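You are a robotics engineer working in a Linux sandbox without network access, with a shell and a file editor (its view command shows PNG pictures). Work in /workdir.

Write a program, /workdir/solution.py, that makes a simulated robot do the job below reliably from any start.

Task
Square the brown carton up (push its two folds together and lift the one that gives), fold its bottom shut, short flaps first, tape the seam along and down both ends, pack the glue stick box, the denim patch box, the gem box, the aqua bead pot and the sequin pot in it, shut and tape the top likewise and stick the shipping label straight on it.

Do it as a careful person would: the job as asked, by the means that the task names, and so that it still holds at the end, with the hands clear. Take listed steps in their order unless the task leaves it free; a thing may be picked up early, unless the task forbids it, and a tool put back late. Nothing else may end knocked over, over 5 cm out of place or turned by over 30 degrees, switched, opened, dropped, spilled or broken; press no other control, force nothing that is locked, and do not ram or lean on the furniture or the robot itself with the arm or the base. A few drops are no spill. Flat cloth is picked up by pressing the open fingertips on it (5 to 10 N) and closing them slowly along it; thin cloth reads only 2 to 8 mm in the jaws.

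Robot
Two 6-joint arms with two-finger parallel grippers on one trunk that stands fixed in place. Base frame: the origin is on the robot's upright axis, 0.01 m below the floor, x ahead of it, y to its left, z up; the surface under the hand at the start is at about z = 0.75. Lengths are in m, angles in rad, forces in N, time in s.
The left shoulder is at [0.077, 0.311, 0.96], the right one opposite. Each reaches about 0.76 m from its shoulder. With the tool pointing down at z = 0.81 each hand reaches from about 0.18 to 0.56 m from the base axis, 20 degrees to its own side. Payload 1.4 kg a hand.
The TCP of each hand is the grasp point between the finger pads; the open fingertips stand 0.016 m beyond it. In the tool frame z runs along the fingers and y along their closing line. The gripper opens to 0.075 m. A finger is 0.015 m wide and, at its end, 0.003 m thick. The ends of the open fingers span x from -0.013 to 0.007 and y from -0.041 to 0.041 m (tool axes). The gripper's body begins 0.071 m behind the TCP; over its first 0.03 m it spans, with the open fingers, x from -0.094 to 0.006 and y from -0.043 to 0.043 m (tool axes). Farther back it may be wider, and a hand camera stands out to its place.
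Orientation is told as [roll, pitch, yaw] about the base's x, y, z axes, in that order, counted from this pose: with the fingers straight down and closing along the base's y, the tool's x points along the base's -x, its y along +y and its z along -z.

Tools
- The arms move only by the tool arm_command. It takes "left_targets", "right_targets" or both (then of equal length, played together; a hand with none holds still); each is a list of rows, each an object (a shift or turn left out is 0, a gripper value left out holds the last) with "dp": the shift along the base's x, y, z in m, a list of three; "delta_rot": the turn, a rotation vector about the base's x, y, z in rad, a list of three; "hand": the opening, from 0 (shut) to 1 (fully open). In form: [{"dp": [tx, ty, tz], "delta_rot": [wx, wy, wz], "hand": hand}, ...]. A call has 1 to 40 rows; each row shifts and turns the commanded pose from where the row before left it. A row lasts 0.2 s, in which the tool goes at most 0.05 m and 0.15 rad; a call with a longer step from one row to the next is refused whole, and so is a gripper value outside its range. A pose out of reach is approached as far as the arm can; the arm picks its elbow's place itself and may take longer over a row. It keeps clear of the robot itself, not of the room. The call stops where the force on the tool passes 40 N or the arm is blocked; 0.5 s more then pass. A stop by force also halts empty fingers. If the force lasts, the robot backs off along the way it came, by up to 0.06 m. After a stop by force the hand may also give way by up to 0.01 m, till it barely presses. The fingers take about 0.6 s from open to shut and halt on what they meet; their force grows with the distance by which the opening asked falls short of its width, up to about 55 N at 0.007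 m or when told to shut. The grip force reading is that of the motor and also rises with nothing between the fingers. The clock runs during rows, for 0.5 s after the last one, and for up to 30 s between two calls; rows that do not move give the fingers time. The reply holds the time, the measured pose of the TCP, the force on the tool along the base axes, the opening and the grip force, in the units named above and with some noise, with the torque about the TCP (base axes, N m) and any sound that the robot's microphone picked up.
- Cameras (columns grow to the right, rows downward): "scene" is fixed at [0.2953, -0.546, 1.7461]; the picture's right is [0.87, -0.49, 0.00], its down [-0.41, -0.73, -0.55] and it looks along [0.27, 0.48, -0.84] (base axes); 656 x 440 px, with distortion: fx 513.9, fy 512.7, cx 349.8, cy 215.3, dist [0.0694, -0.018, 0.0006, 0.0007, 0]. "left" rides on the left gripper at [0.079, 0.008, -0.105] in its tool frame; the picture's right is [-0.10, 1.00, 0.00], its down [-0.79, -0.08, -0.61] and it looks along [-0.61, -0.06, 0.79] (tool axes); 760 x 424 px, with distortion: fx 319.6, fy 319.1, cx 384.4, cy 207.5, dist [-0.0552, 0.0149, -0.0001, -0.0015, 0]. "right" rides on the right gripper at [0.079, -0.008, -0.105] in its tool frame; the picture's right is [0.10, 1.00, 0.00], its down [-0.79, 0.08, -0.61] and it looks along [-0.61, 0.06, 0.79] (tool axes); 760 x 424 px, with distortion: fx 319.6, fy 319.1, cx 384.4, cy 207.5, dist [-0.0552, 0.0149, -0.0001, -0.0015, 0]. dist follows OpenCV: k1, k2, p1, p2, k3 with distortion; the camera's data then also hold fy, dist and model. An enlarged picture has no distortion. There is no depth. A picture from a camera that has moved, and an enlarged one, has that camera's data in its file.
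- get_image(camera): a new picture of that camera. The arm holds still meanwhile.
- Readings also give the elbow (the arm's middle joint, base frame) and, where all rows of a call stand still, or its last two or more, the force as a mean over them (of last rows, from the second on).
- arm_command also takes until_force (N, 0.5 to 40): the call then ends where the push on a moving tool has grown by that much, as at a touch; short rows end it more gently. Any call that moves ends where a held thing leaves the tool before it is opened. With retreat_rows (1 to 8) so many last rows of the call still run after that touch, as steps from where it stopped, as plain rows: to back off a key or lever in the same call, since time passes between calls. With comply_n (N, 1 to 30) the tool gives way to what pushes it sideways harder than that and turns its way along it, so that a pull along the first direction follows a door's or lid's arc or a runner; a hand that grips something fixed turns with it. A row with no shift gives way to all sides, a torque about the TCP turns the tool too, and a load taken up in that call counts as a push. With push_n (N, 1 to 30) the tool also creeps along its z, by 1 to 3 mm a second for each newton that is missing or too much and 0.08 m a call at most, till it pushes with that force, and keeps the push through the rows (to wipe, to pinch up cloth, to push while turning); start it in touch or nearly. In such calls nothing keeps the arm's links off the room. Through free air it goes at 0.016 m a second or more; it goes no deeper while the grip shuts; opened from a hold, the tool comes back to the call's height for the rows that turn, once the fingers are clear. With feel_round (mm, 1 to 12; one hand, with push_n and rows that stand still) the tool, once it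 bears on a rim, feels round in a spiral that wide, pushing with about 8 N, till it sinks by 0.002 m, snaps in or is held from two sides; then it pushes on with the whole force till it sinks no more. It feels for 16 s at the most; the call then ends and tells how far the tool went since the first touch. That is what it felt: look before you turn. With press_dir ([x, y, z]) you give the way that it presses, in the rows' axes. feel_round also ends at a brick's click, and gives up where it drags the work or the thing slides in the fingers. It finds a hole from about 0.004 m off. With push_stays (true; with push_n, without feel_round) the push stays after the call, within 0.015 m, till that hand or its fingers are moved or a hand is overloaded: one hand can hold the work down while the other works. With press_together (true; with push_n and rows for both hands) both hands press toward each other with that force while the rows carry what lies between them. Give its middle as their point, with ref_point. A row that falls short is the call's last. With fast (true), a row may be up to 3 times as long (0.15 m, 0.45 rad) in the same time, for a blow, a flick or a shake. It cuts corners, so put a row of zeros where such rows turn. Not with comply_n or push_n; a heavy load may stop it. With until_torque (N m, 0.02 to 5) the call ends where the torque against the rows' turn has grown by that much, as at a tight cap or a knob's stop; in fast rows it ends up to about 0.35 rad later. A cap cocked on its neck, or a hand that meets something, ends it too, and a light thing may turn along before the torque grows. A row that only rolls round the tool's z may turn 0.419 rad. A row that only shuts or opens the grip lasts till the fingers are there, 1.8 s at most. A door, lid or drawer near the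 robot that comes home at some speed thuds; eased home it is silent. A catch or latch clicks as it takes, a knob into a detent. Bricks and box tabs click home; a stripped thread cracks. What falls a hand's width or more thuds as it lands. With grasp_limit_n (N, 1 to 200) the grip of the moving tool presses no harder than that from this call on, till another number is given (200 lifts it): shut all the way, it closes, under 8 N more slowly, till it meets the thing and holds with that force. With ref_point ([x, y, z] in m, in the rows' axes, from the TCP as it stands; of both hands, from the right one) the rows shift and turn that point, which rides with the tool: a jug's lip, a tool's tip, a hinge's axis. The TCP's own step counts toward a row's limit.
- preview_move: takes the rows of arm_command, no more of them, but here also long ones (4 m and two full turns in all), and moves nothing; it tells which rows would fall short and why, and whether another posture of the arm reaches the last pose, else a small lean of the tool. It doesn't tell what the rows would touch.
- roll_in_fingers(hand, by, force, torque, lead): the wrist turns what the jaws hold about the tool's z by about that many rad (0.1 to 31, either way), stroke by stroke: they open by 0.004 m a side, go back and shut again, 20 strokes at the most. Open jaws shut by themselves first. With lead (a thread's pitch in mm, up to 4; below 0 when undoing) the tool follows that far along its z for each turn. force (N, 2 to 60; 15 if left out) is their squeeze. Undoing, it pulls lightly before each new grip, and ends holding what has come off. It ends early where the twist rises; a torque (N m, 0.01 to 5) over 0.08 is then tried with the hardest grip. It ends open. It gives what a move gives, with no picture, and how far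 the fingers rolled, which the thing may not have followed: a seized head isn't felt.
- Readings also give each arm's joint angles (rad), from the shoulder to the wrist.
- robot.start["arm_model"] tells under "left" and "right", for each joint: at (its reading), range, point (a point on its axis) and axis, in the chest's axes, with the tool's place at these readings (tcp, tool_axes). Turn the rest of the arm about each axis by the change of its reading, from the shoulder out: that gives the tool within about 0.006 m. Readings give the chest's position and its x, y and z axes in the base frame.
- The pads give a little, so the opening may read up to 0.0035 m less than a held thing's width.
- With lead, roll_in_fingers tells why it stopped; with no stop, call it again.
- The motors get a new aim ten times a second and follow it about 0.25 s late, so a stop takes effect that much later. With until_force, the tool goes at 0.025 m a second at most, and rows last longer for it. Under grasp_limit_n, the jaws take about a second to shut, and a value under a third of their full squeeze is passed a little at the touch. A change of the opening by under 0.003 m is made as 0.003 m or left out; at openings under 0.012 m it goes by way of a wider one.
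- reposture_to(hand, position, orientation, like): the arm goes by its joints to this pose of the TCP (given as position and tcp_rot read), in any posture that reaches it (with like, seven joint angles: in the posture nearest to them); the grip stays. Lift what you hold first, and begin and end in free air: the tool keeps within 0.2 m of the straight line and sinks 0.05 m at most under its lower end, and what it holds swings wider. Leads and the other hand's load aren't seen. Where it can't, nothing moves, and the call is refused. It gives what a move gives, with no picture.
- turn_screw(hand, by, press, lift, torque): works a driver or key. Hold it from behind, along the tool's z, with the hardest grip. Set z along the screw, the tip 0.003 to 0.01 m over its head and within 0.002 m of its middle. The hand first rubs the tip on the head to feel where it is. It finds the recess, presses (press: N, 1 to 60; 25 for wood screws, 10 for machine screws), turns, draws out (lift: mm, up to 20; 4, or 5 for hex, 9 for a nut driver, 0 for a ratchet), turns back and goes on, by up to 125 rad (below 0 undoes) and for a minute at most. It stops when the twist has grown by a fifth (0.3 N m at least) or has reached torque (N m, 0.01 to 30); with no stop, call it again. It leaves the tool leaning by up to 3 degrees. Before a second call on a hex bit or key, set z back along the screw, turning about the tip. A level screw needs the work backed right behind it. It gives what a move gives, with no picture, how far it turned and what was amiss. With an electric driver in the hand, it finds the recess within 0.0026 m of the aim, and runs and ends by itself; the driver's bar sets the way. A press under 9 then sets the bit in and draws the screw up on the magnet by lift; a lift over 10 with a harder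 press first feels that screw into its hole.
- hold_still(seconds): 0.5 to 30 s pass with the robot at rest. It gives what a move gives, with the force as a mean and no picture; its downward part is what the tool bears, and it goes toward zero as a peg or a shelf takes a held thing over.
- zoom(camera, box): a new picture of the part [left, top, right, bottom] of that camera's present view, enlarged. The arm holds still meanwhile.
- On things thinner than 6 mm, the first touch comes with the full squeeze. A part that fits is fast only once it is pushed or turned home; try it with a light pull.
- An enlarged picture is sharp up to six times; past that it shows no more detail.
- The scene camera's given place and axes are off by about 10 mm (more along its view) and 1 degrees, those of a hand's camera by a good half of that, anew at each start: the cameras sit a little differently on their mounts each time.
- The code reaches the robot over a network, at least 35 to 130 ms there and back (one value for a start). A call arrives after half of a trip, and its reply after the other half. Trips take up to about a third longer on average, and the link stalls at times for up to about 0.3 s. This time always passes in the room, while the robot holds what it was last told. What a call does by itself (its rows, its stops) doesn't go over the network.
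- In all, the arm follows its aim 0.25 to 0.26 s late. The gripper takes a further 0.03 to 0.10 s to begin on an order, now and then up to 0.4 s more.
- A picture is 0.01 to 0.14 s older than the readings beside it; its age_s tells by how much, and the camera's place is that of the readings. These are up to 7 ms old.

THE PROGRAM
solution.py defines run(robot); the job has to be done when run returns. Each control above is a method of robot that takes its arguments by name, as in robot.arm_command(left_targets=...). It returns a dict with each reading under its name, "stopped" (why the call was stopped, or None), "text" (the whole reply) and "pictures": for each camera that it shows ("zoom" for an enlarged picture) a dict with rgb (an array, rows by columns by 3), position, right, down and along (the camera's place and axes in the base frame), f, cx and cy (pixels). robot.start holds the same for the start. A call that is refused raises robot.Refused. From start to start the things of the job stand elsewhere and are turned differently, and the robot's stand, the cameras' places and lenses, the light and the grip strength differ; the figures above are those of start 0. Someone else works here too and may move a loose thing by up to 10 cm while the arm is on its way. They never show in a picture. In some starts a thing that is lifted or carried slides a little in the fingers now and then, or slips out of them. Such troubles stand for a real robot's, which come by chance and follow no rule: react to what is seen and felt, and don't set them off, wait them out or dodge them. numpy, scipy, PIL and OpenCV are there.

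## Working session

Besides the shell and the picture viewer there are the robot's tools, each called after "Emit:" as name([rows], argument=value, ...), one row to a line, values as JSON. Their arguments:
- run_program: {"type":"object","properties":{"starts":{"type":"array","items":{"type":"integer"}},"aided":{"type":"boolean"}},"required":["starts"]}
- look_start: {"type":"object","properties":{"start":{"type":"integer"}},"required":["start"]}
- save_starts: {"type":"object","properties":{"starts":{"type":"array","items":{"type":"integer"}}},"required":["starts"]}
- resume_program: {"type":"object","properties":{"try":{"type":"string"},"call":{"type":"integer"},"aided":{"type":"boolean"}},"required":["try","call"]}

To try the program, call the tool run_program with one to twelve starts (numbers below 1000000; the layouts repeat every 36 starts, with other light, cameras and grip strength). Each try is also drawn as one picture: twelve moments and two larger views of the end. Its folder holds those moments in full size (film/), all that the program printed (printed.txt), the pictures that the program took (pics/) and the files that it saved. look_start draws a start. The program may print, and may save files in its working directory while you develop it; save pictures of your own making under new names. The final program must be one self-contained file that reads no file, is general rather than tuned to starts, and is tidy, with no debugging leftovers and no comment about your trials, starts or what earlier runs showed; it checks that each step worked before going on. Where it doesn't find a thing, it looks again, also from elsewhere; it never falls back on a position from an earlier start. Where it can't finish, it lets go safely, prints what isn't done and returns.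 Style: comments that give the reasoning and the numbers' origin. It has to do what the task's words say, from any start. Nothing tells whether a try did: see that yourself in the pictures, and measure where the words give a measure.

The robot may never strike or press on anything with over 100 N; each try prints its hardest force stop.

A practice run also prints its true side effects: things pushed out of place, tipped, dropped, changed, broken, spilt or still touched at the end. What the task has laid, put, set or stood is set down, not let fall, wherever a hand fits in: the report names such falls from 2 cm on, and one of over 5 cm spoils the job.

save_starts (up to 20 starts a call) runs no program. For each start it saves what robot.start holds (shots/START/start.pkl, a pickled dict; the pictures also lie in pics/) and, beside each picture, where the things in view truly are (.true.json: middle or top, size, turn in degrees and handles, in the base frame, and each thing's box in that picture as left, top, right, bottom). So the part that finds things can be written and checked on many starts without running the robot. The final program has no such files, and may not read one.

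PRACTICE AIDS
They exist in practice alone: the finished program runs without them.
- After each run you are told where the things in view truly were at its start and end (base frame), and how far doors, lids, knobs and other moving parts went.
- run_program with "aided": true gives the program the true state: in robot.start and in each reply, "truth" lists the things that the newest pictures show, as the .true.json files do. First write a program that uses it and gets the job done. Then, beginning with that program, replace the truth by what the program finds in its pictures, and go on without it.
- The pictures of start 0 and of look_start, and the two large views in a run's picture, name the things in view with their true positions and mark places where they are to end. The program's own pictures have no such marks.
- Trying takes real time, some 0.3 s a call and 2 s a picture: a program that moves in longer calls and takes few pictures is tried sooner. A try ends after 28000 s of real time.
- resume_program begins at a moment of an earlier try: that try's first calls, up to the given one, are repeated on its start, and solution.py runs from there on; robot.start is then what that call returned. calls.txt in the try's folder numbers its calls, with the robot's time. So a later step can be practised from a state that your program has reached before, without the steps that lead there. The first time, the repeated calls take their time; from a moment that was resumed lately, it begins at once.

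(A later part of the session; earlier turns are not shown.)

Emit:
run_program(starts=[3000,3001,3002,3003,3004,3005,3006,3007,3008,3009,3010,3011], aided=false)

```text
start 3000: the program ran to its end; ended at 1974 s after 957 calls; force stops 0; side effects: none; picture: runs/082_start3000/film.png
truly, at the start (base frame, m): brown carton middle [0.424, -0.03, 0.75], turned -83.0 degrees; glue stick box middle [0.563, 0.27, 0.768], turned -80.0 degrees; brown carton inside top [0.38, -0.036, 0.837], turned -83.0 degrees; denim patch box middle [0.484, 0.256, 0.767], turned -80.0 degrees; gem box middle [0.403, 0.241, 0.769], turned -80.0 degrees; aqua bead pot middle [0.319, 0.271, 0.775], turned -80.0 degrees; sequin pot middle [0.335, 0.183, 0.775], turned -80.0 degrees; shipping label middle [0.633, -0.336, 0.824], turned -83.0 degrees; brown carton left bottom flap middle [0.33, -0.007, 0.757], turned to 0.0 degrees (shut 90.0, open 0.0); brown carton front bottom flap middle [0.331, -0.042, 0.75], turned to 0.0 degrees (shut 90.0, open 0.0); brown carton left wall middle [0.419, 0.005, 0.757], turned to 2.0 degrees (shut 90.0, open 0.0); brown carton back bottom flap middle [0.353, -0.211, 0.76], turned to 0.0 degrees (shut 90.0, open 0.0); brown carton right bottom flap middle [0.362, -0.245, 0.753], turned to -0.0 degrees (shut 90.0, open 0.0); brown carton back wall middle [0.446, -0.198, 0.76], turned to 178.0 degrees (shut 90.0, open 0.0); brown carton left top flap middle [0.509, 0.017, 0.757], turned to 0.0 degrees (shut 90.0, open 0.0); brown carton front top flap middle [0.517, -0.018, 0.75], turned to 0.0 degrees (shut 90.0, open 0.0)
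truly, at the end (base frame, m): brown carton middle [0.503, 0.024, 0.801], turned -40.0 degrees; shipping label middle [0.393, -0.055, 0.853], turned -131.0 degrees; red tape gun middle [0.424, -0.441, 0.777], turned 10.0 degrees; denim shorts middle [0.534, 0.485, 0.782], its own corners (two of the hem, then the upper outer ends) [[0.528, 0.439, 0.75], [0.657, 0.461, 0.75], [0.645, 0.565, 0.754], [0.495, 0.575, 0.751]], the middle of its top edge [0.607, 0.513, 0.75], 18% lying open; order board middle [0.445, 0.249, 0.752], turned -80.0 degrees; brown carton back wall middle [0.389, -0.107, 0.801], turned to 88.9 degrees (shut 90.0, open 0.0); brown carton back top flap middle [0.416, -0.074, 0.851], turned to 90.2 degrees (shut 90.0, open 0.0)
truly, parts that move: brown carton left bottom flap turns from 90 (shut) to 0 (open) degrees: 0 at the start, 0 to 157.5 on the way, 89.7 at the end; brown carton front bottom flap turns from 90 (shut) to 0 (open) degrees: 0 at the start, -3 to 90.4 on the way, 90 at the end; brown carton left wall turns from 90 (shut) to 0 (open) degrees: 2 at the start, 2 to 134.4 on the way, 91.1 at the end; brown carton back bottom flap turns from 90 (shut) to 0 (open) degrees: 0 at the start, -8.8 to 90.3 on the way, 90 at the end; brown carton right bottom flap turns from 90 (shut) to 0 (open) degrees: -0 at the start, -0 to 148.6 on the way, 89.7 at the end; brown carton back wall turns from 90 (shut) to 0 (open) degrees: 178 at the start, 45.6 to 178 on the way, 88.9 at the end; brown carton left top flap turns from 90 (shut) to 0 (open) degrees: 0 at the start, -52.8 to 141.4 on the way, 89.9 at the end; brown carton front top flap turns from 90 (shut) to 0 (open) degrees: 0 at the start, -8.8 to 90.3 on the way, 89.8 at the end
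While packing: the glue stick box has got to where it is hard to reach.
The carton is packed, taped and labelled.

start 3001: the program ran to its end; ended at 2176 s after 1026 calls; force stops 0; side effects: none; picture: runs/082_start3001/film.png
truly, at the start (base frame, m): brown carton middle [0.418, 0.033, 0.751], turned -94.0 degrees; glue stick box middle [0.548, 0.283, 0.769], turned -94.0 degrees; brown carton inside top [0.374, 0.036, 0.837], turned -94.0 degrees; denim patch box middle [0.468, 0.289, 0.768], turned -94.0 degrees; gem box middle [0.386, 0.296, 0.77], turned -94.0 degrees; aqua bead pot middle [0.312, 0.346, 0.776], turned -94.0 degrees; sequin pot middle [0.305, 0.257, 0.776], turned -94.0 degrees; shipping label middle [0.595, -0.327, 0.824], turned -94.0 degrees; brown carton front bottom flap middle [0.325, 0.04, 0.751], turned to 0.0 degrees (shut 90.0, open 0.0); brown carton back bottom flap middle [0.312, -0.13, 0.76], turned to 0.0 degrees (shut 90.0, open 0.0); brown carton left bottom flap middle [0.331, 0.074, 0.758], turned to 0.0 degrees (shut 90.0, open 0.0); brown carton right bottom flap middle [0.313, -0.165, 0.754], turned to -0.0 degrees (shut 90.0, open 0.0); brown carton back wall middle [0.405, -0.137, 0.76], turned to 178.0 degrees (shut 90.0, open 0.0); brown carton left wall middle [0.421, 0.068, 0.758], turned to 2.0 degrees (shut 90.0, open 0.0); brown carton right wall middle [0.403, -0.172, 0.754], turned to 2.0 degrees (shut 90.0, open 0.0); brown carton front top flap middle [0.512, 0.025, 0.751], turned to 0.0 degrees (shut 90.0, open 0.0)
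truly, at the end (base frame, m): brown carton middle [0.521, 0.013, 0.801], turned -40.0 degrees; shipping label middle [0.441, -0.09, 0.854], turned -130.0 degrees; red tape gun middle [0.367, -0.384, 0.778], turned -4.0 degrees; order board middle [0.428, 0.293, 0.753], turned -94.0 degrees; brown carton back wall middle [0.41, -0.12, 0.801], turned to 90.4 degrees (shut 90.0, open 0.0); denim shorts middle [0.625, 0.517, 0.782], its own corners (two of the hem, then the upper outer ends) [[0.611, 0.472, 0.75], [0.741, 0.471, 0.75], [0.748, 0.576, 0.754], [0.602, 0.612, 0.751]], the middle of its top edge [0.702, 0.531, 0.75], 18% lying open; label feeder middle [0.621, -0.329, 0.786], turned -94.0 degrees; brown carton back top flap middle [0.438, -0.087, 0.852], turned to 90.2 degrees (shut 90.0, open 0.0); yellow backdrop cloth middle [0.566, -0.703, 0.776], its own corners [[0.511, -0.595, 0.75], [0.572, -0.66, 0.75], [0.624, -0.762, 0.778], [0.61, -0.653, 0.766]], 18% lying open
truly, parts that move: brown carton front bottom flap turns from 90 (shut) to 0 (open) degrees: 0 at the start, -2.3 to 90.4 on the way, 90 at the end; brown carton back bottom flap turns from 90 (shut) to 0 (open) degrees: 0 at the start, -8.8 to 90.3 on the way, 90 at the end; brown carton left bottom flap turns from 90 (shut) to 0 (open) degrees: 0 at the start, 0 to 143.8 on the way, 89.7 at the end; brown carton right bottom flap turns from 90 (shut) to 0 (open) degrees: -0 at the start, -0 to 149.5 on the way, 89.7 at the end; brown carton back wall turns from 90 (shut) to 0 (open) degrees: 178 at the start, 45 to 178 on the way, 90.4 at the end; brown carton left wall turns from 90 (shut) to 0 (open) degrees: 2 at the start, 2 to 135 on the way, 89.6 at the end; brown carton right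 wall turns from 90 (shut) to 0 (open) degrees: 2 at the start, 2 to 135 on the way, 89.6 at the end; brown carton front top flap turns from 90 (shut) to 0 (open) degrees: 0 at the start, -6.9 to 90.3 on the way, 90 at the end
The carton is packed, taped and labelled.

start 3002: the program ran to its end; ended at 1943 s after 954 calls; force stops 0; side effects: none; picture: runs/082_start3002/film.png
truly, at the start (base frame, m): brown carton middle [0.422, 0.011, 0.735], turned -104.0 degrees; glue stick box middle [0.433, 0.254, 0.753], turned 94.0 degrees; brown carton inside top [0.379, 0.022, 0.821], turned -104.0 degrees; denim patch box middle [0.513, 0.26, 0.752], turned 94.0 degrees; gem box middle [0.595, 0.266, 0.754], turned 94.0 degrees; aqua bead pot middle [0.676, 0.227, 0.76], turned 94.0 degrees; sequin pot middle [0.669, 0.317, 0.76], turned 94.0 degrees; shipping label middle [0.64, -0.319, 0.808], turned -93.0 degrees; brown carton back bottom flap middle [0.291, -0.132, 0.744], turned to 0.0 degrees (shut 90.0, open 0.0); brown carton front bottom flap middle [0.331, 0.033, 0.735], turned to 0.0 degrees (shut 90.0, open 0.0); brown carton left bottom flap middle [0.343, 0.067, 0.741], turned to 0.0 degrees (shut 90.0, open 0.0); brown carton right bottom flap middle [0.286, -0.167, 0.738], turned to -0.0 degrees (shut 90.0, open 0.0); brown carton back wall middle [0.382, -0.154, 0.744], turned to 178.0 degrees (shut 90.0, open 0.0); brown carton left wall middle [0.431, 0.045, 0.741], turned to 2.0 degrees (shut 90.0, open 0.0); brown carton right wall middle [0.374, -0.188, 0.738], turned to 2.0 degrees (shut 90.0, open 0.0); brown carton back top flap middle [0.473, -0.176, 0.744], turned to 0.0 degrees (shut 90.0, open 0.0)
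truly, at the end (base frame, m): brown carton middle [0.513, -0.004, 0.785], turned -39.0 degrees; shipping label middle [0.459, -0.016, 0.838], turned -129.0 degrees; red tape gun middle [0.414, -0.422, 0.762], turned -11.0 degrees; brown carton back wall middle [0.401, -0.138, 0.785], turned to 89.2 degrees (shut 90.0, open 0.0); brown carton back top flap middle [0.428, -0.104, 0.836], turned to 90.1 degrees (shut 90.0, open 0.0); order board middle [0.553, 0.263, 0.737], turned 94.0 degrees; denim shorts middle [0.633, 0.513, 0.766], its own corners (two of the hem, then the upper outer ends) [[0.621, 0.468, 0.734], [0.751, 0.474, 0.734], [0.752, 0.578, 0.738], [0.604, 0.607, 0.735]], the middle of its top edge [0.709, 0.532, 0.734], 18% lying open
truly, parts that move: brown carton back bottom flap turns from 90 (shut) to 0 (open) degrees: 0 at the start, -8.5 to 90.4 on the way, 90 at the end; brown carton front bottom flap turns from 90 (shut) to 0 (open) degrees: 0 at the start, -2.9 to 90.4 on the way, 90 at the end; brown carton left bottom flap turns from 90 (shut) to 0 (open) degrees: 0 at the start, -2.3 to 154.1 on the way, 89.7 at the end; brown carton right bottom flap turns from 90 (shut) to 0 (open) degrees: -0 at the start, -1 to 152.8 on the way, 89.7 at the end; brown carton back wall turns from 90 (shut) to 0 (open) degrees: 178 at the start, 45.6 to 178 on the way, 89.2 at the end; brown carton left wall turns from 90 (shut) to 0 (open) degrees: 2 at the start, 2 to 134.4 on the way, 90.8 at the end; brown carton right wall turns from 90 (shut) to 0 (open) degrees: 2 at the start, 2 to 134.4 on the way, 90.8 at the end; brown carton back top flap turns from 90 (shut) to 0 (open) degrees: 0 at the start, 0 to 90.3 on the way, 90.1 at the end
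The carton is packed, taped and labelled.

start 3003: the program ran to its end; ended at 2383 s after 1078 calls; force stops 0; side effects: none; picture: runs/082_start3003/film.png
truly, at the start (base frame, m): brown carton middle [0.377, 0.097, 0.734], turned -86.0 degrees; glue stick box middle [0.472, 0.344, 0.752], turned -88.0 degrees; brown carton inside top [0.332, 0.093, 0.821], turned -86.0 degrees; denim patch box middle [0.392, 0.34, 0.751], turned -88.0 degrees; gem box middle [0.31, 0.337, 0.753], turned -88.0 degrees; aqua bead pot middle [0.23, 0.379, 0.759], turned -88.0 degrees; sequin pot middle [0.234, 0.289, 0.759], turned -88.0 degrees; shipping label middle [0.6, -0.207, 0.807], turned -87.0 degrees; brown carton back bottom flap middle [0.296, -0.08, 0.744], turned to 0.0 degrees (shut 90.0, open 0.0); order board middle [0.352, 0.339, 0.736], turned -88.0 degrees; brown carton front bottom flap middle [0.283, 0.09, 0.734], turned to 0.0 degrees (shut 90.0, open 0.0); brown carton right bottom flap middle [0.303, -0.115, 0.737], turned to -0.0 degrees (shut 90.0, open 0.0); brown carton left bottom flap middle [0.284, 0.125, 0.741], turned to 0.0 degrees (shut 90.0, open 0.0); brown carton back wall middle [0.39, -0.073, 0.744], turned to 178.0 degrees (shut 90.0, open 0.0); brown carton right wall middle [0.392, -0.108, 0.737], turned to 2.0 degrees (shut 90.0, open 0.0); brown carton left wall middle [0.374, 0.132, 0.741], turned to 2.0 degrees (shut 90.0, open 0.0)
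truly, at the end (base frame, m): brown carton middle [0.546, 0.098, 0.785], turned -46.0 degrees; shipping label middle [0.452, 0.005, 0.837], turned -135.0 degrees; red tape gun middle [0.38, -0.337, 0.761], turned -4.0 degrees; denim shorts middle [0.508, 0.593, 0.766], its own corners (two of the hem, then the upper outer ends) [[0.5, 0.547, 0.734], [0.629, 0.565, 0.734], [0.62, 0.669, 0.738], [0.471, 0.684, 0.734]], the middle of its top edge [0.581, 0.619, 0.734], 18% lying open; brown carton left wall middle [0.399, 0.125, 0.785], turned to 89.5 degrees (shut 90.0, open 0.0); brown carton left top flap middle [0.429, 0.094, 0.832], turned to 89.9 degrees (shut 90.0, open 0.0)
truly, parts that move: brown carton back bottom flap turns from 90 (shut) to 0 (open) degrees: 0 at the start, -6.2 to 90.4 on the way, 90 at the end; brown carton front bottom flap turns from 90 (shut) to 0 (open) degrees: 0 at the start, -4.1 to 90.4 on the way, 90 at the end; brown carton right bottom flap turns from 90 (shut) to 0 (open) degrees: -0 at the start, -0 to 149.6 on the way, 89.7 at the end; brown carton left bottom flap turns from 90 (shut) to 0 (open) degrees: 0 at the start, -0.1 to 150.6 on the way, 89.7 at the end; brown carton back wall turns from 90 (shut) to 0 (open) degrees: 178 at the start, 45 to 178 on the way, 90.5 at the end; brown carton right wall turns from 90 (shut) to 0 (open) degrees: 2 at the start, 2 to 135 on the way, 89.5 at the end; brown carton left wall turns from 90 (shut) to 0 (open) degrees: 2 at the start, 2 to 135 on the way, 89.5 at the end; brown carton back top flap turns from 90 (shut) to 0 (open) degrees: 0 at the start, -0.4 to 90.3 on the way, 90.2 at the end
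The carton is packed, taped and labelled.

start 3004: the program ran to its end; ended at 2013 s after 987 calls; force stops 0; side effects: none; picture: runs/082_start3004/film.png
truly, at the start (base frame, m): brown carton middle [0.387, 0.022, 0.751], turned -88.0 degrees; glue stick box middle [0.292, 0.296, 0.769], turned 89.0 degrees; brown carton inside top [0.342, 0.021, 0.838], turned -88.0 degrees; denim patch box middle [0.372, 0.295, 0.768], turned 89.0 degrees; gem box middle [0.454, 0.294, 0.77], turned 89.0 degrees; aqua bead pot middle [0.531, 0.248, 0.776], turned 89.0 degrees; sequin pot middle [0.532, 0.338, 0.776], turned 89.0 degrees; shipping label middle [0.613, -0.261, 0.825], turned -84.0 degrees; red tape gun middle [0.413, -0.39, 0.778], turned 16.0 degrees; brown carton right bottom flap middle [0.303, -0.186, 0.754], turned to -0.0 degrees (shut 90.0, open 0.0); brown carton right wall middle [0.393, -0.183, 0.754], turned to 2.0 degrees (shut 90.0, open 0.0); brown carton back bottom flap middle [0.298, -0.151, 0.761], turned to 0.0 degrees (shut 90.0, open 0.0); brown carton back wall middle [0.392, -0.148, 0.761], turned to 178.0 degrees (shut 90.0, open 0.0); denim shorts middle [0.504, 0.565, 0.783], its own corners (two of the hem, then the upper outer ends) [[0.498, 0.519, 0.751], [0.626, 0.542, 0.751], [0.613, 0.646, 0.755], [0.463, 0.655, 0.752]], the middle of its top edge [0.576, 0.594, 0.751], 18% lying open; order board middle [0.412, 0.295, 0.753], turned 89.0 degrees; brown carton back top flap middle [0.486, -0.145, 0.761], turned to 0.0 degrees (shut 90.0, open 0.0)
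truly, at the end (base frame, m): brown carton middle [0.503, 0.023, 0.802], turned -38.0 degrees; shipping label middle [0.453, 0.007, 0.854], turned -127.0 degrees; red tape gun middle [0.412, -0.39, 0.778], turned 16.0 degrees; order board middle [0.417, 0.294, 0.753], turned 90.0 degrees; denim shorts middle [0.504, 0.565, 0.783], its own corners (two of the hem, then the upper outer ends) [[0.498, 0.519, 0.751], [0.626, 0.542, 0.751], [0.613, 0.646, 0.755], [0.463, 0.655, 0.752]], the middle of its top edge [0.576, 0.594, 0.751], 18% lying open; brown carton back wall middle [0.398, -0.115, 0.802], turned to 90.7 degrees (shut 90.0, open 0.0); brown carton back top flap middle [0.425, -0.081, 0.852], turned to 90.1 degrees (shut 90.0, open 0.0)
truly, parts that move: brown carton right bottom flap turns from 90 (shut) to 0 (open) degrees: -0 at the start, -0.3 to 144.8 on the way, 89.7 at the end; brown carton right wall turns from 90 (shut) to 0 (open) degrees: 2 at the start, 2 to 135 on the way, 89.3 at the end; brown carton back bottom flap turns from 90 (shut) to 0 (open) degrees: 0 at the start, -9.2 to 90.3 on the way, 90 at the end; brown carton back wall turns from 90 (shut) to 0 (open) degrees: 178 at the start, 45 to 178 on the way, 90.7 at the end; brown carton back top flap turns from 90 (shut) to 0 (open) degrees: 0 at the start, -0.1 to 90.3 on the way, 90.1 at the end; brown carton left bottom flap turns from 90 (shut) to 0 (open) degrees: 0 at the start, -0.3 to 150.8 on the way, 89.7 at the end; brown carton left wall turns from 90 (shut) to 0 (open) degrees: 2 at the start, 2 to 135 on the way, 89.3 at the end; brown carton front bottom flap turns from 90 (shut) to 0 (open) degrees: 0 at the start, -2.2 to 90.3 on the way, 90 at the end
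The carton is packed, taped and labelled.

start 3005: the program ran to its end; ended at 2038 s after 1007 calls; force stops 1, the hardest at 40 N; side effects: none; picture: runs/082_start3005/film.png
truly, at the start (base frame, m): brown carton middle [0.475, 0.101, 0.747], turned -80.0 degrees; glue stick box middle [0.552, 0.352, 0.765], turned -98.0 degrees; brown carton inside top [0.431, 0.093, 0.834], turned -80.0 degrees; denim patch box middle [0.473, 0.363, 0.764], turned -98.0 degrees; gem box middle [0.391, 0.374, 0.766], turned -98.0 degrees; aqua bead pot middle [0.32, 0.43, 0.772], turned -98.0 degrees; sequin pot middle [0.308, 0.341, 0.772], turned -98.0 degrees; shipping label middle [0.672, -0.239, 0.82], turned -84.0 degrees; brown carton back bottom flap middle [0.413, -0.083, 0.757], turned to 0.0 degrees (shut 90.0, open 0.0); brown carton front bottom flap middle [0.382, 0.084, 0.747], turned to 0.0 degrees (shut 90.0, open 0.0); brown carton right bottom flap middle [0.423, -0.117, 0.75], turned to -0.0 degrees (shut 90.0, open 0.0); brown carton left bottom flap middle [0.38, 0.119, 0.754], turned to 0.0 degrees (shut 90.0, open 0.0); order board middle [0.433, 0.369, 0.749], turned -98.0 degrees; brown carton back wall middle [0.505, -0.066, 0.757], turned to 178.0 degrees (shut 90.0, open 0.0); brown carton right wall middle [0.511, -0.101, 0.75], turned to 2.0 degrees (shut 90.0, open 0.0); brown carton left wall middle [0.468, 0.135, 0.754], turned to 2.0 degrees (shut 90.0, open 0.0)
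truly, at the end (base frame, m): brown carton middle [0.365, -0.172, 0.798], turned 127.0 degrees; shipping label middle [0.45, -0.065, 0.85], turned -142.0 degrees; order board middle [0.433, 0.369, 0.749], turned -98.0 degrees; red tape gun middle [0.462, -0.305, 0.774], turned -1.0 degrees; brown carton front top flap middle [0.399, -0.146, 0.848], turned to 90.1 degrees (shut 90.0, open 0.0); brown carton left top flap middle [0.483, -0.182, 0.844], turned to 89.9 degrees (shut 90.0, open 0.0); brown carton left wall middle [0.509, -0.217, 0.798], turned to 90.5 degrees (shut 90.0, open 0.0)
truly, parts that move: brown carton back bottom flap turns from 90 (shut) to 0 (open) degrees: 0 at the start, -7.9 to 90.4 on the way, 90 at the end; brown carton front bottom flap turns from 90 (shut) to 0 (open) degrees: 0 at the start, -1.7 to 90.3 on the way, 90 at the end; brown carton right bottom flap turns from 90 (shut) to 0 (open) degrees: -0 at the start, -3 to 153.9 on the way, 89.7 at the end; brown carton left bottom flap turns from 90 (shut) to 0 (open) degrees: 0 at the start, -2 to 144 on the way, 89.7 at the end; brown carton back wall turns from 90 (shut) to 0 (open) degrees: 178 at the start, 46.5 to 178 on the way, 89.5 at the end; brown carton right wall turns from 90 (shut) to 0 (open) degrees: 2 at the start, 2 to 133.5 on the way, 90.5 at the end; brown carton left wall turns from 90 (shut) to 0 (open) degrees: 2 at the start, 2 to 133.5 on the way, 90.5 at the end; brown carton left top flap turns from 90 (shut) to 0 (open) degrees: 0 at the start, -51.7 to 132.7 on the way, 89.9 at the end
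While sticking the label on: a move was cut short (stopped in row 4 (left hand): the force on the tool passed its limit at 40 N (the readings are from after the stop); the commanded pose is now the measured one).
The carton is packed, taped and labelled.

start 3006: the program ran to its end; ended at 1933 s after 942 calls; force stops 0; side effects: none; picture: runs/082_start3006/film.png
truly, at the start (base frame, m): brown carton middle [0.465, -0.026, 0.741], turned -97.0 degrees; glue stick box middle [0.618, 0.223, 0.76], turned -101.0 degrees; brown carton inside top [0.42, -0.02, 0.828], turned -97.0 degrees; denim patch box middle [0.54, 0.238, 0.759], turned -101.0 degrees; gem box middle [0.46, 0.254, 0.761], turned -101.0 degrees; aqua bead pot middle [0.392, 0.313, 0.767], turned -101.0 degrees; sequin pot middle [0.374, 0.225, 0.767], turned -101.0 degrees; shipping label middle [0.723, -0.356, 0.815], turned -90.0 degrees; brown carton back bottom flap middle [0.35, -0.182, 0.751], turned to 0.0 degrees (shut 90.0, open 0.0); brown carton front bottom flap middle [0.372, -0.014, 0.741], turned to 0.0 degrees (shut 90.0, open 0.0); brown carton right bottom flap middle [0.349, -0.218, 0.744], turned to -0.0 degrees (shut 90.0, open 0.0); brown carton left bottom flap middle [0.38, 0.021, 0.748], turned to 0.0 degrees (shut 90.0, open 0.0); brown carton back wall middle [0.443, -0.194, 0.751], turned to 178.0 degrees (shut 90.0, open 0.0); brown carton right wall middle [0.438, -0.229, 0.744], turned to 2.0 degrees (shut 90.0, open 0.0); brown carton left wall middle [0.469, 0.009, 0.748], turned to 2.0 degrees (shut 90.0, open 0.0); brown carton back top flap middle [0.536, -0.206, 0.751], turned to 0.0 degrees (shut 90.0, open 0.0)
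truly, at the end (base frame, m): brown carton middle [0.515, 0.034, 0.792], turned -39.0 degrees; shipping label middle [0.408, -0.047, 0.845], turned -129.0 degrees; red tape gun middle [0.502, -0.432, 0.769], turned 16.0 degrees; order board middle [0.501, 0.246, 0.744], turned -101.0 degrees; brown carton back wall middle [0.402, -0.098, 0.792], turned to 88.7 degrees (shut 90.0, open 0.0)
truly, parts that move: brown carton back bottom flap turns from 90 (shut) to 0 (open) degrees: 0 at the start, -7.9 to 90.3 on the way, 90 at the end; brown carton front bottom flap turns from 90 (shut) to 0 (open) degrees: 0 at the start, -4.4 to 90.4 on the way, 90 at the end; brown carton right bottom flap turns from 90 (shut) to 0 (open) degrees: -0 at the start, -2.8 to 149.2 on the way, 89.7 at the end; brown carton left bottom flap turns from 90 (shut) to 0 (open) degrees: 0 at the start, -1.1 to 152.3 on the way, 89.7 at the end; brown carton back wall turns from 90 (shut) to 0 (open) degrees: 178 at the start, 45.6 to 178 on the way, 88.7 at the end; brown carton right wall turns from 90 (shut) to 0 (open) degrees: 2 at the start, 2 to 134.4 on the way, 91.3 at the end; brown carton left wall turns from 90 (shut) to 0 (open) degrees: 2 at the start, 2 to 134.4 on the way, 91.3 at the end; brown carton back top flap turns from 90 (shut) to 0 (open) degrees: 0 at the start, -0.9 to 90.3 on the way, 90.2 at the end
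The carton is packed, taped and labelled.

start 3007: the program ran to its end; ended at 2030 s after 989 calls; force stops 0; side effects: none; picture: runs/082_start3007/film.png
truly, at the start (base frame, m): brown carton middle [0.491, 0.066, 0.742], turned -68.0 degrees; glue stick box middle [0.636, 0.333, 0.76], turned -88.0 degrees; brown carton inside top [0.45, 0.049, 0.829], turned -68.0 degrees; denim patch box middle [0.556, 0.331, 0.759], turned -88.0 degrees; gem box middle [0.474, 0.328, 0.761], turned -88.0 degrees; aqua bead pot middle [0.395, 0.371, 0.767], turned -88.0 degrees; sequin pot middle [0.398, 0.281, 0.767], turned -88.0 degrees; shipping label middle [0.709, -0.255, 0.815], turned -96.0 degrees; brown carton left bottom flap middle [0.395, 0.066, 0.749], turned to 0.0 degrees (shut 90.0, open 0.0); brown carton front bottom flap middle [0.404, 0.031, 0.742], turned to 0.0 degrees (shut 90.0, open 0.0); brown carton back bottom flap middle [0.466, -0.127, 0.752], turned to 0.0 degrees (shut 90.0, open 0.0); brown carton left wall middle [0.478, 0.099, 0.749], turned to 2.0 degrees (shut 90.0, open 0.0); brown carton right bottom flap middle [0.483, -0.158, 0.745], turned to -0.0 degrees (shut 90.0, open 0.0); order board middle [0.516, 0.33, 0.744], turned -88.0 degrees; brown carton back wall middle [0.553, -0.092, 0.752], turned to 178.0 degrees (shut 90.0, open 0.0); brown carton right wall middle [0.566, -0.125, 0.745], turned to 2.0 degrees (shut 90.0, open 0.0)
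truly, at the end (base frame, m): brown carton middle [0.39, -0.144, 0.793], turned 140.0 degrees; shipping label middle [0.448, -0.022, 0.845], turned -131.0 degrees; red tape gun middle [0.486, -0.351, 0.769], turned 3.0 degrees; order board middle [0.518, 0.33, 0.744], turned -88.0 degrees; brown carton front top flap middle [0.417, -0.111, 0.843], turned to 90.1 degrees (shut 90.0, open 0.0); brown carton left top flap middle [0.507, -0.128, 0.839], turned to 89.8 degrees (shut 90.0, open 0.0)
truly, parts that move: brown carton left bottom flap turns from 90 (shut) to 0 (open) degrees: 0 at the start, 0 to 152.5 on the way, 89.7 at the end; brown carton front bottom flap turns from 90 (shut) to 0 (open) degrees: 0 at the start, -1.6 to 90.3 on the way, 90 at the end; brown carton back bottom flap turns from 90 (shut) to 0 (open) degrees: 0 at the start, -8.3 to 90.5 on the way, 90 at the end; brown carton left wall turns from 90 (shut) to 0 (open) degrees: 2 at the start, 2 to 135 on the way, 90.5 at the end; brown carton right bottom flap turns from 90 (shut) to 0 (open) degrees: -0 at the start, -0 to 157.2 on the way, 89.7 at the end; brown carton back wall turns from 90 (shut) to 0 (open) degrees: 178 at the start, 45 to 178 on the way, 89.5 at the end; brown carton right wall turns from 90 (shut) to 0 (open) degrees: 2 at the start, 2 to 135 on the way, 90.5 at the end; brown carton left top flap turns from 90 (shut) to 0 (open) degrees: 0 at the start, -51.9 to 133.6 on the way, 89.8 at the end
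While packing: the jaws missed the glue stick box.
The carton is packed, taped and labelled.

start 3008: the program ran to its end; ended at 2327 s after 1137 calls; force stops 0; side effects: none; picture: runs/082_start3008/film.png
truly, at the start (base frame, m): brown carton middle [0.374, 0.073, 0.751], turned -70.0 degrees; glue stick box middle [0.466, 0.358, 0.769], turned -87.0 degrees; brown carton inside top [0.332, 0.058, 0.838], turned -70.0 degrees; denim patch box middle [0.386, 0.353, 0.768], turned -87.0 degrees; gem box middle [0.304, 0.348, 0.77], turned -87.0 degrees; aqua bead pot middle [0.224, 0.389, 0.776], turned -87.0 degrees; sequin pot middle [0.229, 0.299, 0.776], turned -87.0 degrees; shipping label middle [0.647, -0.211, 0.825], turned -80.0 degrees; brown carton front bottom flap middle [0.286, 0.041, 0.751], turned to 0.0 degrees (shut 90.0, open 0.0); brown carton left bottom flap middle [0.278, 0.075, 0.758], turned to 0.0 degrees (shut 90.0, open 0.0); brown carton left wall middle [0.362, 0.106, 0.758], turned to 2.0 degrees (shut 90.0, open 0.0); brown carton back bottom flap middle [0.344, -0.119, 0.761], turned to 0.0 degrees (shut 90.0, open 0.0); order board middle [0.346, 0.351, 0.753], turned -87.0 degrees; brown carton back wall middle [0.432, -0.087, 0.761], turned to 178.0 degrees (shut 90.0, open 0.0); brown carton right bottom flap middle [0.36, -0.15, 0.754], turned to -0.0 degrees (shut 90.0, open 0.0); brown carton left top flap middle [0.446, 0.137, 0.758], turned to 0.0 degrees (shut 90.0, open 0.0)
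truly, at the end (base frame, m): brown carton middle [0.498, 0.076, 0.802], turned -20.0 degrees; shipping label middle [0.423, -0.04, 0.854], turned -111.0 degrees; red tape gun middle [0.423, -0.311, 0.778], turned 1.0 degrees; denim shorts middle [0.515, 0.607, 0.783], its own corners (two of the hem, then the upper outer ends) [[0.51, 0.561, 0.751], [0.638, 0.584, 0.751], [0.625, 0.688, 0.755], [0.475, 0.697, 0.752]], the middle of its top edge [0.588, 0.636, 0.751], 18% lying open
truly, parts that move: brown carton front bottom flap turns from 90 (shut) to 0 (open) degrees: 0 at the start, -2.8 to 90.3 on the way, 90 at the end; brown carton left bottom flap turns from 90 (shut) to 0 (open) degrees: 0 at the start, -1.4 to 148.5 on the way, 89.7 at the end; brown carton left wall turns from 90 (shut) to 0 (open) degrees: 2 at the start, 2 to 133.7 on the way, 89.9 at the end; brown carton back bottom flap turns from 90 (shut) to 0 (open) degrees: 0 at the start, -6.8 to 90.3 on the way, 90 at the end; brown carton back wall turns from 90 (shut) to 0 (open) degrees: 178 at the start, 46.3 to 178 on the way, 90.1 at the end; brown carton right bottom flap turns from 90 (shut) to 0 (open) degrees: -0 at the start, -0 to 142.5 on the way, 89.7 at the end; brown carton left top flap turns from 90 (shut) to 0 (open) degrees: 0 at the start, -52.2 to 141.4 on the way, 89.9 at the end; brown carton front top flap turns from 90 (shut) to 0 (open) degrees: 0 at the start, -7.8 to 90.3 on the way, 89.6 at the end
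The carton is packed, taped and labelled.

start 3009: the program ran to its end; ended at 1885 s after 938 calls; force stops 0; side effects: none; picture: runs/082_start3009/film.png
truly, at the start (base frame, m): brown carton middle [0.425, -0.105, 0.733], turned -98.0 degrees; glue stick box middle [0.588, 0.16, 0.751], turned -88.0 degrees; brown carton inside top [0.381, -0.098, 0.819], turned -98.0 degrees; denim patch box middle [0.508, 0.157, 0.75], turned -88.0 degrees; gem box middle [0.426, 0.154, 0.752], turned -88.0 degrees; aqua bead pot middle [0.347, 0.196, 0.758], turned -88.0 degrees; sequin pot middle [0.35, 0.106, 0.758], turned -88.0 degrees; shipping label middle [0.637, -0.413, 0.806], turned -87.0 degrees; brown carton back bottom flap middle [0.307, -0.259, 0.742], turned to 0.0 degrees (shut 90.0, open 0.0); brown carton back wall middle [0.4, -0.273, 0.742], turned to 178.0 degrees (shut 90.0, open 0.0); brown carton right bottom flap middle [0.306, -0.294, 0.736], turned to -0.0 degrees (shut 90.0, open 0.0); brown carton right wall middle [0.394, -0.308, 0.736], turned to 2.0 degrees (shut 90.0, open 0.0); brown carton front bottom flap middle [0.332, -0.091, 0.733], turned to 0.0 degrees (shut 90.0, open 0.0); brown carton left bottom flap middle [0.341, -0.057, 0.739], turned to 0.0 degrees (shut 90.0, open 0.0); brown carton left wall middle [0.43, -0.07, 0.739], turned to 2.0 degrees (shut 90.0, open 0.0); brown carton back top flap middle [0.492, -0.287, 0.742], turned to 0.0 degrees (shut 90.0, open 0.0)
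truly, at the end (base frame, m): brown carton middle [0.52, -0.065, 0.783], turned -47.0 degrees; shipping label middle [0.469, -0.073, 0.836], turned -138.0 degrees; red tape gun middle [0.403, -0.509, 0.76], turned -18.0 degrees; brown carton back wall middle [0.395, -0.185, 0.783], turned to 90.7 degrees (shut 90.0, open 0.0); brown carton back top flap middle [0.426, -0.155, 0.834], turned to 90.1 degrees (shut 90.0, open 0.0); brown carton right top flap middle [0.511, -0.183, 0.83], turned to 89.8 degrees (shut 90.0, open 0.0); brown carton right wall middle [0.541, -0.214, 0.783], turned to 89.3 degrees (shut 90.0, open 0.0); brown carton back bottom flap middle [0.426, -0.155, 0.733], turned to 90.0 degrees (shut 90.0, open 0.0)
truly, parts that move: brown carton back bottom flap turns from 90 (shut) to 0 (open) degrees: 0 at the start, -3.8 to 90.3 on the way, 90 at the end; brown carton back wall turns from 90 (shut) to 0 (open) degrees: 178 at the start, 45 to 178 on the way, 90.7 at the end; brown carton right bottom flap turns from 90 (shut) to 0 (open) degrees: -0 at the start, -1.8 to 146 on the way, 89.7 at the end; brown carton right wall turns from 90 (shut) to 0 (open) degrees: 2 at the start, 2 to 135 on the way, 89.3 at the end; brown carton front bottom flap turns from 90 (shut) to 0 (open) degrees: 0 at the start, -2.4 to 90.4 on the way, 90 at the end; brown carton left bottom flap turns from 90 (shut) to 0 (open) degrees: 0 at the start, 0 to 151.8 on the way, 89.7 at the end; brown carton left wall turns from 90 (shut) to 0 (open) degrees: 2 at the start, 2 to 135 on the way, 89.3 at the end; brown carton back top flap turns from 90 (shut) to 0 (open) degrees: 0 at the start, -1.4 to 90.3 on the way, 90.1 at the end
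The carton is packed, taped and labelled.

start 3010: the program ran to its end; ended at 1898 s after 915 calls; force stops 0; side effects: none; picture: runs/082_start3010/film.png
truly, at the start (base frame, m): brown carton middle [0.445, 0.067, 0.746], turned -88.0 degrees; glue stick box middle [0.582, 0.352, 0.764], turned -90.0 degrees; brown carton inside top [0.401, 0.065, 0.833], turned -88.0 degrees; denim patch box middle [0.502, 0.352, 0.763], turned -90.0 degrees; gem box middle [0.42, 0.351, 0.765], turned -90.0 degrees; aqua bead pot middle [0.342, 0.396, 0.771], turned -90.0 degrees; sequin pot middle [0.343, 0.306, 0.771], turned -90.0 degrees; shipping label middle [0.676, -0.252, 0.819], turned -88.0 degrees; brown carton front bottom flap middle [0.351, 0.063, 0.746], turned to 0.0 degrees (shut 90.0, open 0.0); brown carton back bottom flap middle [0.358, -0.106, 0.756], turned to 0.0 degrees (shut 90.0, open 0.0); brown carton left bottom flap middle [0.354, 0.099, 0.753], turned to 0.0 degrees (shut 90.0, open 0.0); brown carton right bottom flap middle [0.363, -0.141, 0.749], turned to -0.0 degrees (shut 90.0, open 0.0); brown carton back wall middle [0.452, -0.103, 0.756], turned to 178.0 degrees (shut 90.0, open 0.0); brown carton left wall middle [0.444, 0.102, 0.753], turned to 2.0 degrees (shut 90.0, open 0.0); brown carton right wall middle [0.453, -0.138, 0.749], turned to 2.0 degrees (shut 90.0, open 0.0); brown carton front top flap middle [0.539, 0.07, 0.746], turned to 0.0 degrees (shut 90.0, open 0.0)
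truly, at the end (base frame, m): brown carton middle [0.391, -0.141, 0.797], turned 142.0 degrees; shipping label middle [0.445, -0.015, 0.849], turned -129.0 degrees; red tape gun middle [0.447, -0.354, 0.773], turned 1.0 degrees; order board middle [0.462, 0.351, 0.748], turned -90.0 degrees; brown carton front top flap middle [0.418, -0.107, 0.847], turned to 90.1 degrees (shut 90.0, open 0.0); brown carton left top flap middle [0.506, -0.121, 0.843], turned to 89.8 degrees (shut 90.0, open 0.0)
truly, parts that move: brown carton front bottom flap turns from 90 (shut) to 0 (open) degrees: 0 at the start, -2.1 to 90.3 on the way, 90 at the end; brown carton back bottom flap turns from 90 (shut) to 0 (open) degrees: 0 at the start, -7.8 to 90.4 on the way, 90 at the end; brown carton left bottom flap turns from 90 (shut) to 0 (open) degrees: 0 at the start, -1.4 to 150.2 on the way, 89.7 at the end; brown carton right bottom flap turns from 90 (shut) to 0 (open) degrees: -0 at the start, -4.5 to 153.2 on the way, 89.7 at the end; brown carton back wall turns from 90 (shut) to 0 (open) degrees: 178 at the start, 45 to 178 on the way, 90.7 at the end; brown carton left wall turns from 90 (shut) to 0 (open) degrees: 2 at the start, 2 to 135 on the way, 89.3 at the end; brown carton right wall turns from 90 (shut) to 0 (open) degrees: 2 at the start, 2 to 135 on the way, 89.3 at the end; brown carton front top flap turns from 90 (shut) to 0 (open) degrees: 0 at the start, -0.3 to 90.3 on the way, 90.1 at the end
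The carton is packed, taped and labelled.

start 3011: the program ran to its end; ended at 2809 s after 1333 calls; force stops 0; side effects: none; picture: runs/082_start3011/film.png
truly, at the start (base frame, m): brown carton middle [0.507, 0.169, 0.75], turned -90.0 degrees; glue stick box middle [0.706, 0.442, 0.768], turned -94.0 degrees; brown carton inside top [0.462, 0.169, 0.837], turned -90.0 degrees; denim patch box middle [0.626, 0.448, 0.767], turned -94.0 degrees; gem box middle [0.544, 0.454, 0.769], turned -94.0 degrees; aqua bead pot middle [0.47, 0.504, 0.775], turned -94.0 degrees; sequin pot middle [0.463, 0.415, 0.775], turned -94.0 degrees; shipping label middle [0.758, -0.11, 0.823], turned -85.0 degrees; brown carton back bottom flap middle [0.412, -0.001, 0.76], turned to 0.0 degrees (shut 90.0, open 0.0); brown carton right bottom flap middle [0.416, -0.036, 0.753], turned to -0.0 degrees (shut 90.0, open 0.0); brown carton front bottom flap middle [0.413, 0.169, 0.75], turned to 0.0 degrees (shut 90.0, open 0.0); brown carton back wall middle [0.506, -0.001, 0.76], turned to 178.0 degrees (shut 90.0, open 0.0); brown carton left bottom flap middle [0.417, 0.204, 0.757], turned to 0.0 degrees (shut 90.0, open 0.0); brown carton left wall middle [0.507, 0.204, 0.757], turned to 2.0 degrees (shut 90.0, open 0.0); brown carton back top flap middle [0.6, -0.002, 0.76], turned to 0.0 degrees (shut 90.0, open 0.0); brown carton front top flap middle [0.601, 0.168, 0.75], turned to 0.0 degrees (shut 90.0, open 0.0)
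truly, at the end (base frame, m): brown carton middle [0.508, 0.023, 0.8], turned -37.0 degrees; shipping label middle [0.455, 0.004, 0.853], turned -127.0 degrees; order board middle [0.584, 0.451, 0.752], turned -94.0 degrees; brown carton back wall middle [0.405, -0.117, 0.8], turned to 90.6 degrees (shut 90.0, open 0.0); brown carton back top flap middle [0.431, -0.083, 0.851], turned to 90.2 degrees (shut 90.0, open 0.0)
truly, parts that move: brown carton back bottom flap turns from 90 (shut) to 0 (open) degrees: 0 at the start, -7.2 to 90.4 on the way, 90 at the end; brown carton right bottom flap turns from 90 (shut) to 0 (open) degrees: -0 at the start, -2.9 to 151 on the way, 89.7 at the end; brown carton front bottom flap turns from 90 (shut) to 0 (open) degrees: 0 at the start, -1.5 to 90.6 on the way, 90 at the end; brown carton back wall turns from 90 (shut) to 0 (open) degrees: 178 at the start, 45.6 to 178 on the way, 90.6 at the end; brown carton left bottom flap turns from 90 (shut) to 0 (open) degrees: 0 at the start, -9.5 to 159.6 on the way, 89.7 at the end; brown carton left wall turns from 90 (shut) to 0 (open) degrees: 2 at the start, 2 to 134.4 on the way, 89.4 at the end; brown carton back top flap turns from 90 (shut) to 0 (open) degrees: 0 at the start, -0.2 to 90.3 on the way, 90.2 at the end; brown carton front top flap turns from 90 (shut) to 0 (open) degrees: 0 at the start, -7.5 to 90.3 on the way, 89.8 at the end
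While folding the short bottom flaps: there is no way to bend a flap.
While folding the short bottom flaps: there is no way to bend a flap.
While taping the top: the tape gun has slid in the fingers.
The carton is packed, taped and labelled.
```

```bash
cd /workdir && cat dev/ends.py && ls runs/082_start3000 runs/082_start3000/film && python3 dev/ends.py 82 3000 3001 3002 3003 3004 3005 3006 3007 3008 3009 3010 3011
```

```text
# ends.py run starts: crop of the last scene frame round the label
import cv2,glob,sys,numpy as np
out=[]
for s in sys.argv[2:]:
    im=cv2.imread(sorted(glob.glob(f'/workdir/runs/{int(sys.argv[1]):03d}_start{s}/film/*.png'))[-1]); h=cv2.cvtColor(im,cv2.COLOR_BGR2HSV)
    m=np.float32((h[...,0]>8)&(h[...,0]<24)&(h[...,1]>140)); m[:120]=0; m[:,400:]=0; m[:,:120]=0
    y,x=np.unravel_index(cv2.GaussianBlur(m,(0,0),30).argmax(),m.shape); x=np.clip(x,95,545); y=np.clip(y-12,75,325)
    c=cv2.resize(im[y-75:y+75,x-95:x+95],None,fx=1.3,fy=1.3); cv2.putText(c,s,(3,15),0,.5,(0,0,255),2); out.append(c)
out+=[0*out[0]]*(-len(out)%4)
cv2.imwrite('/workdir/dev/m.png',np.vstack([np.hstack(out[k:k+4]) for k in range(0,len(out),4)]))
runs/082_start3000:
calls.txt
film
film.png
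pics
printed.txt
solution.py

runs/082_start3000/film:
00_0s.png
01_48s.png
02_88s.png
03_169s.png
04_317s.png
05_448s.png
06_706s.png
07_916s.png
08_1131s.png
09_1402s.png
10_1652s.png
11_1974s.png
```

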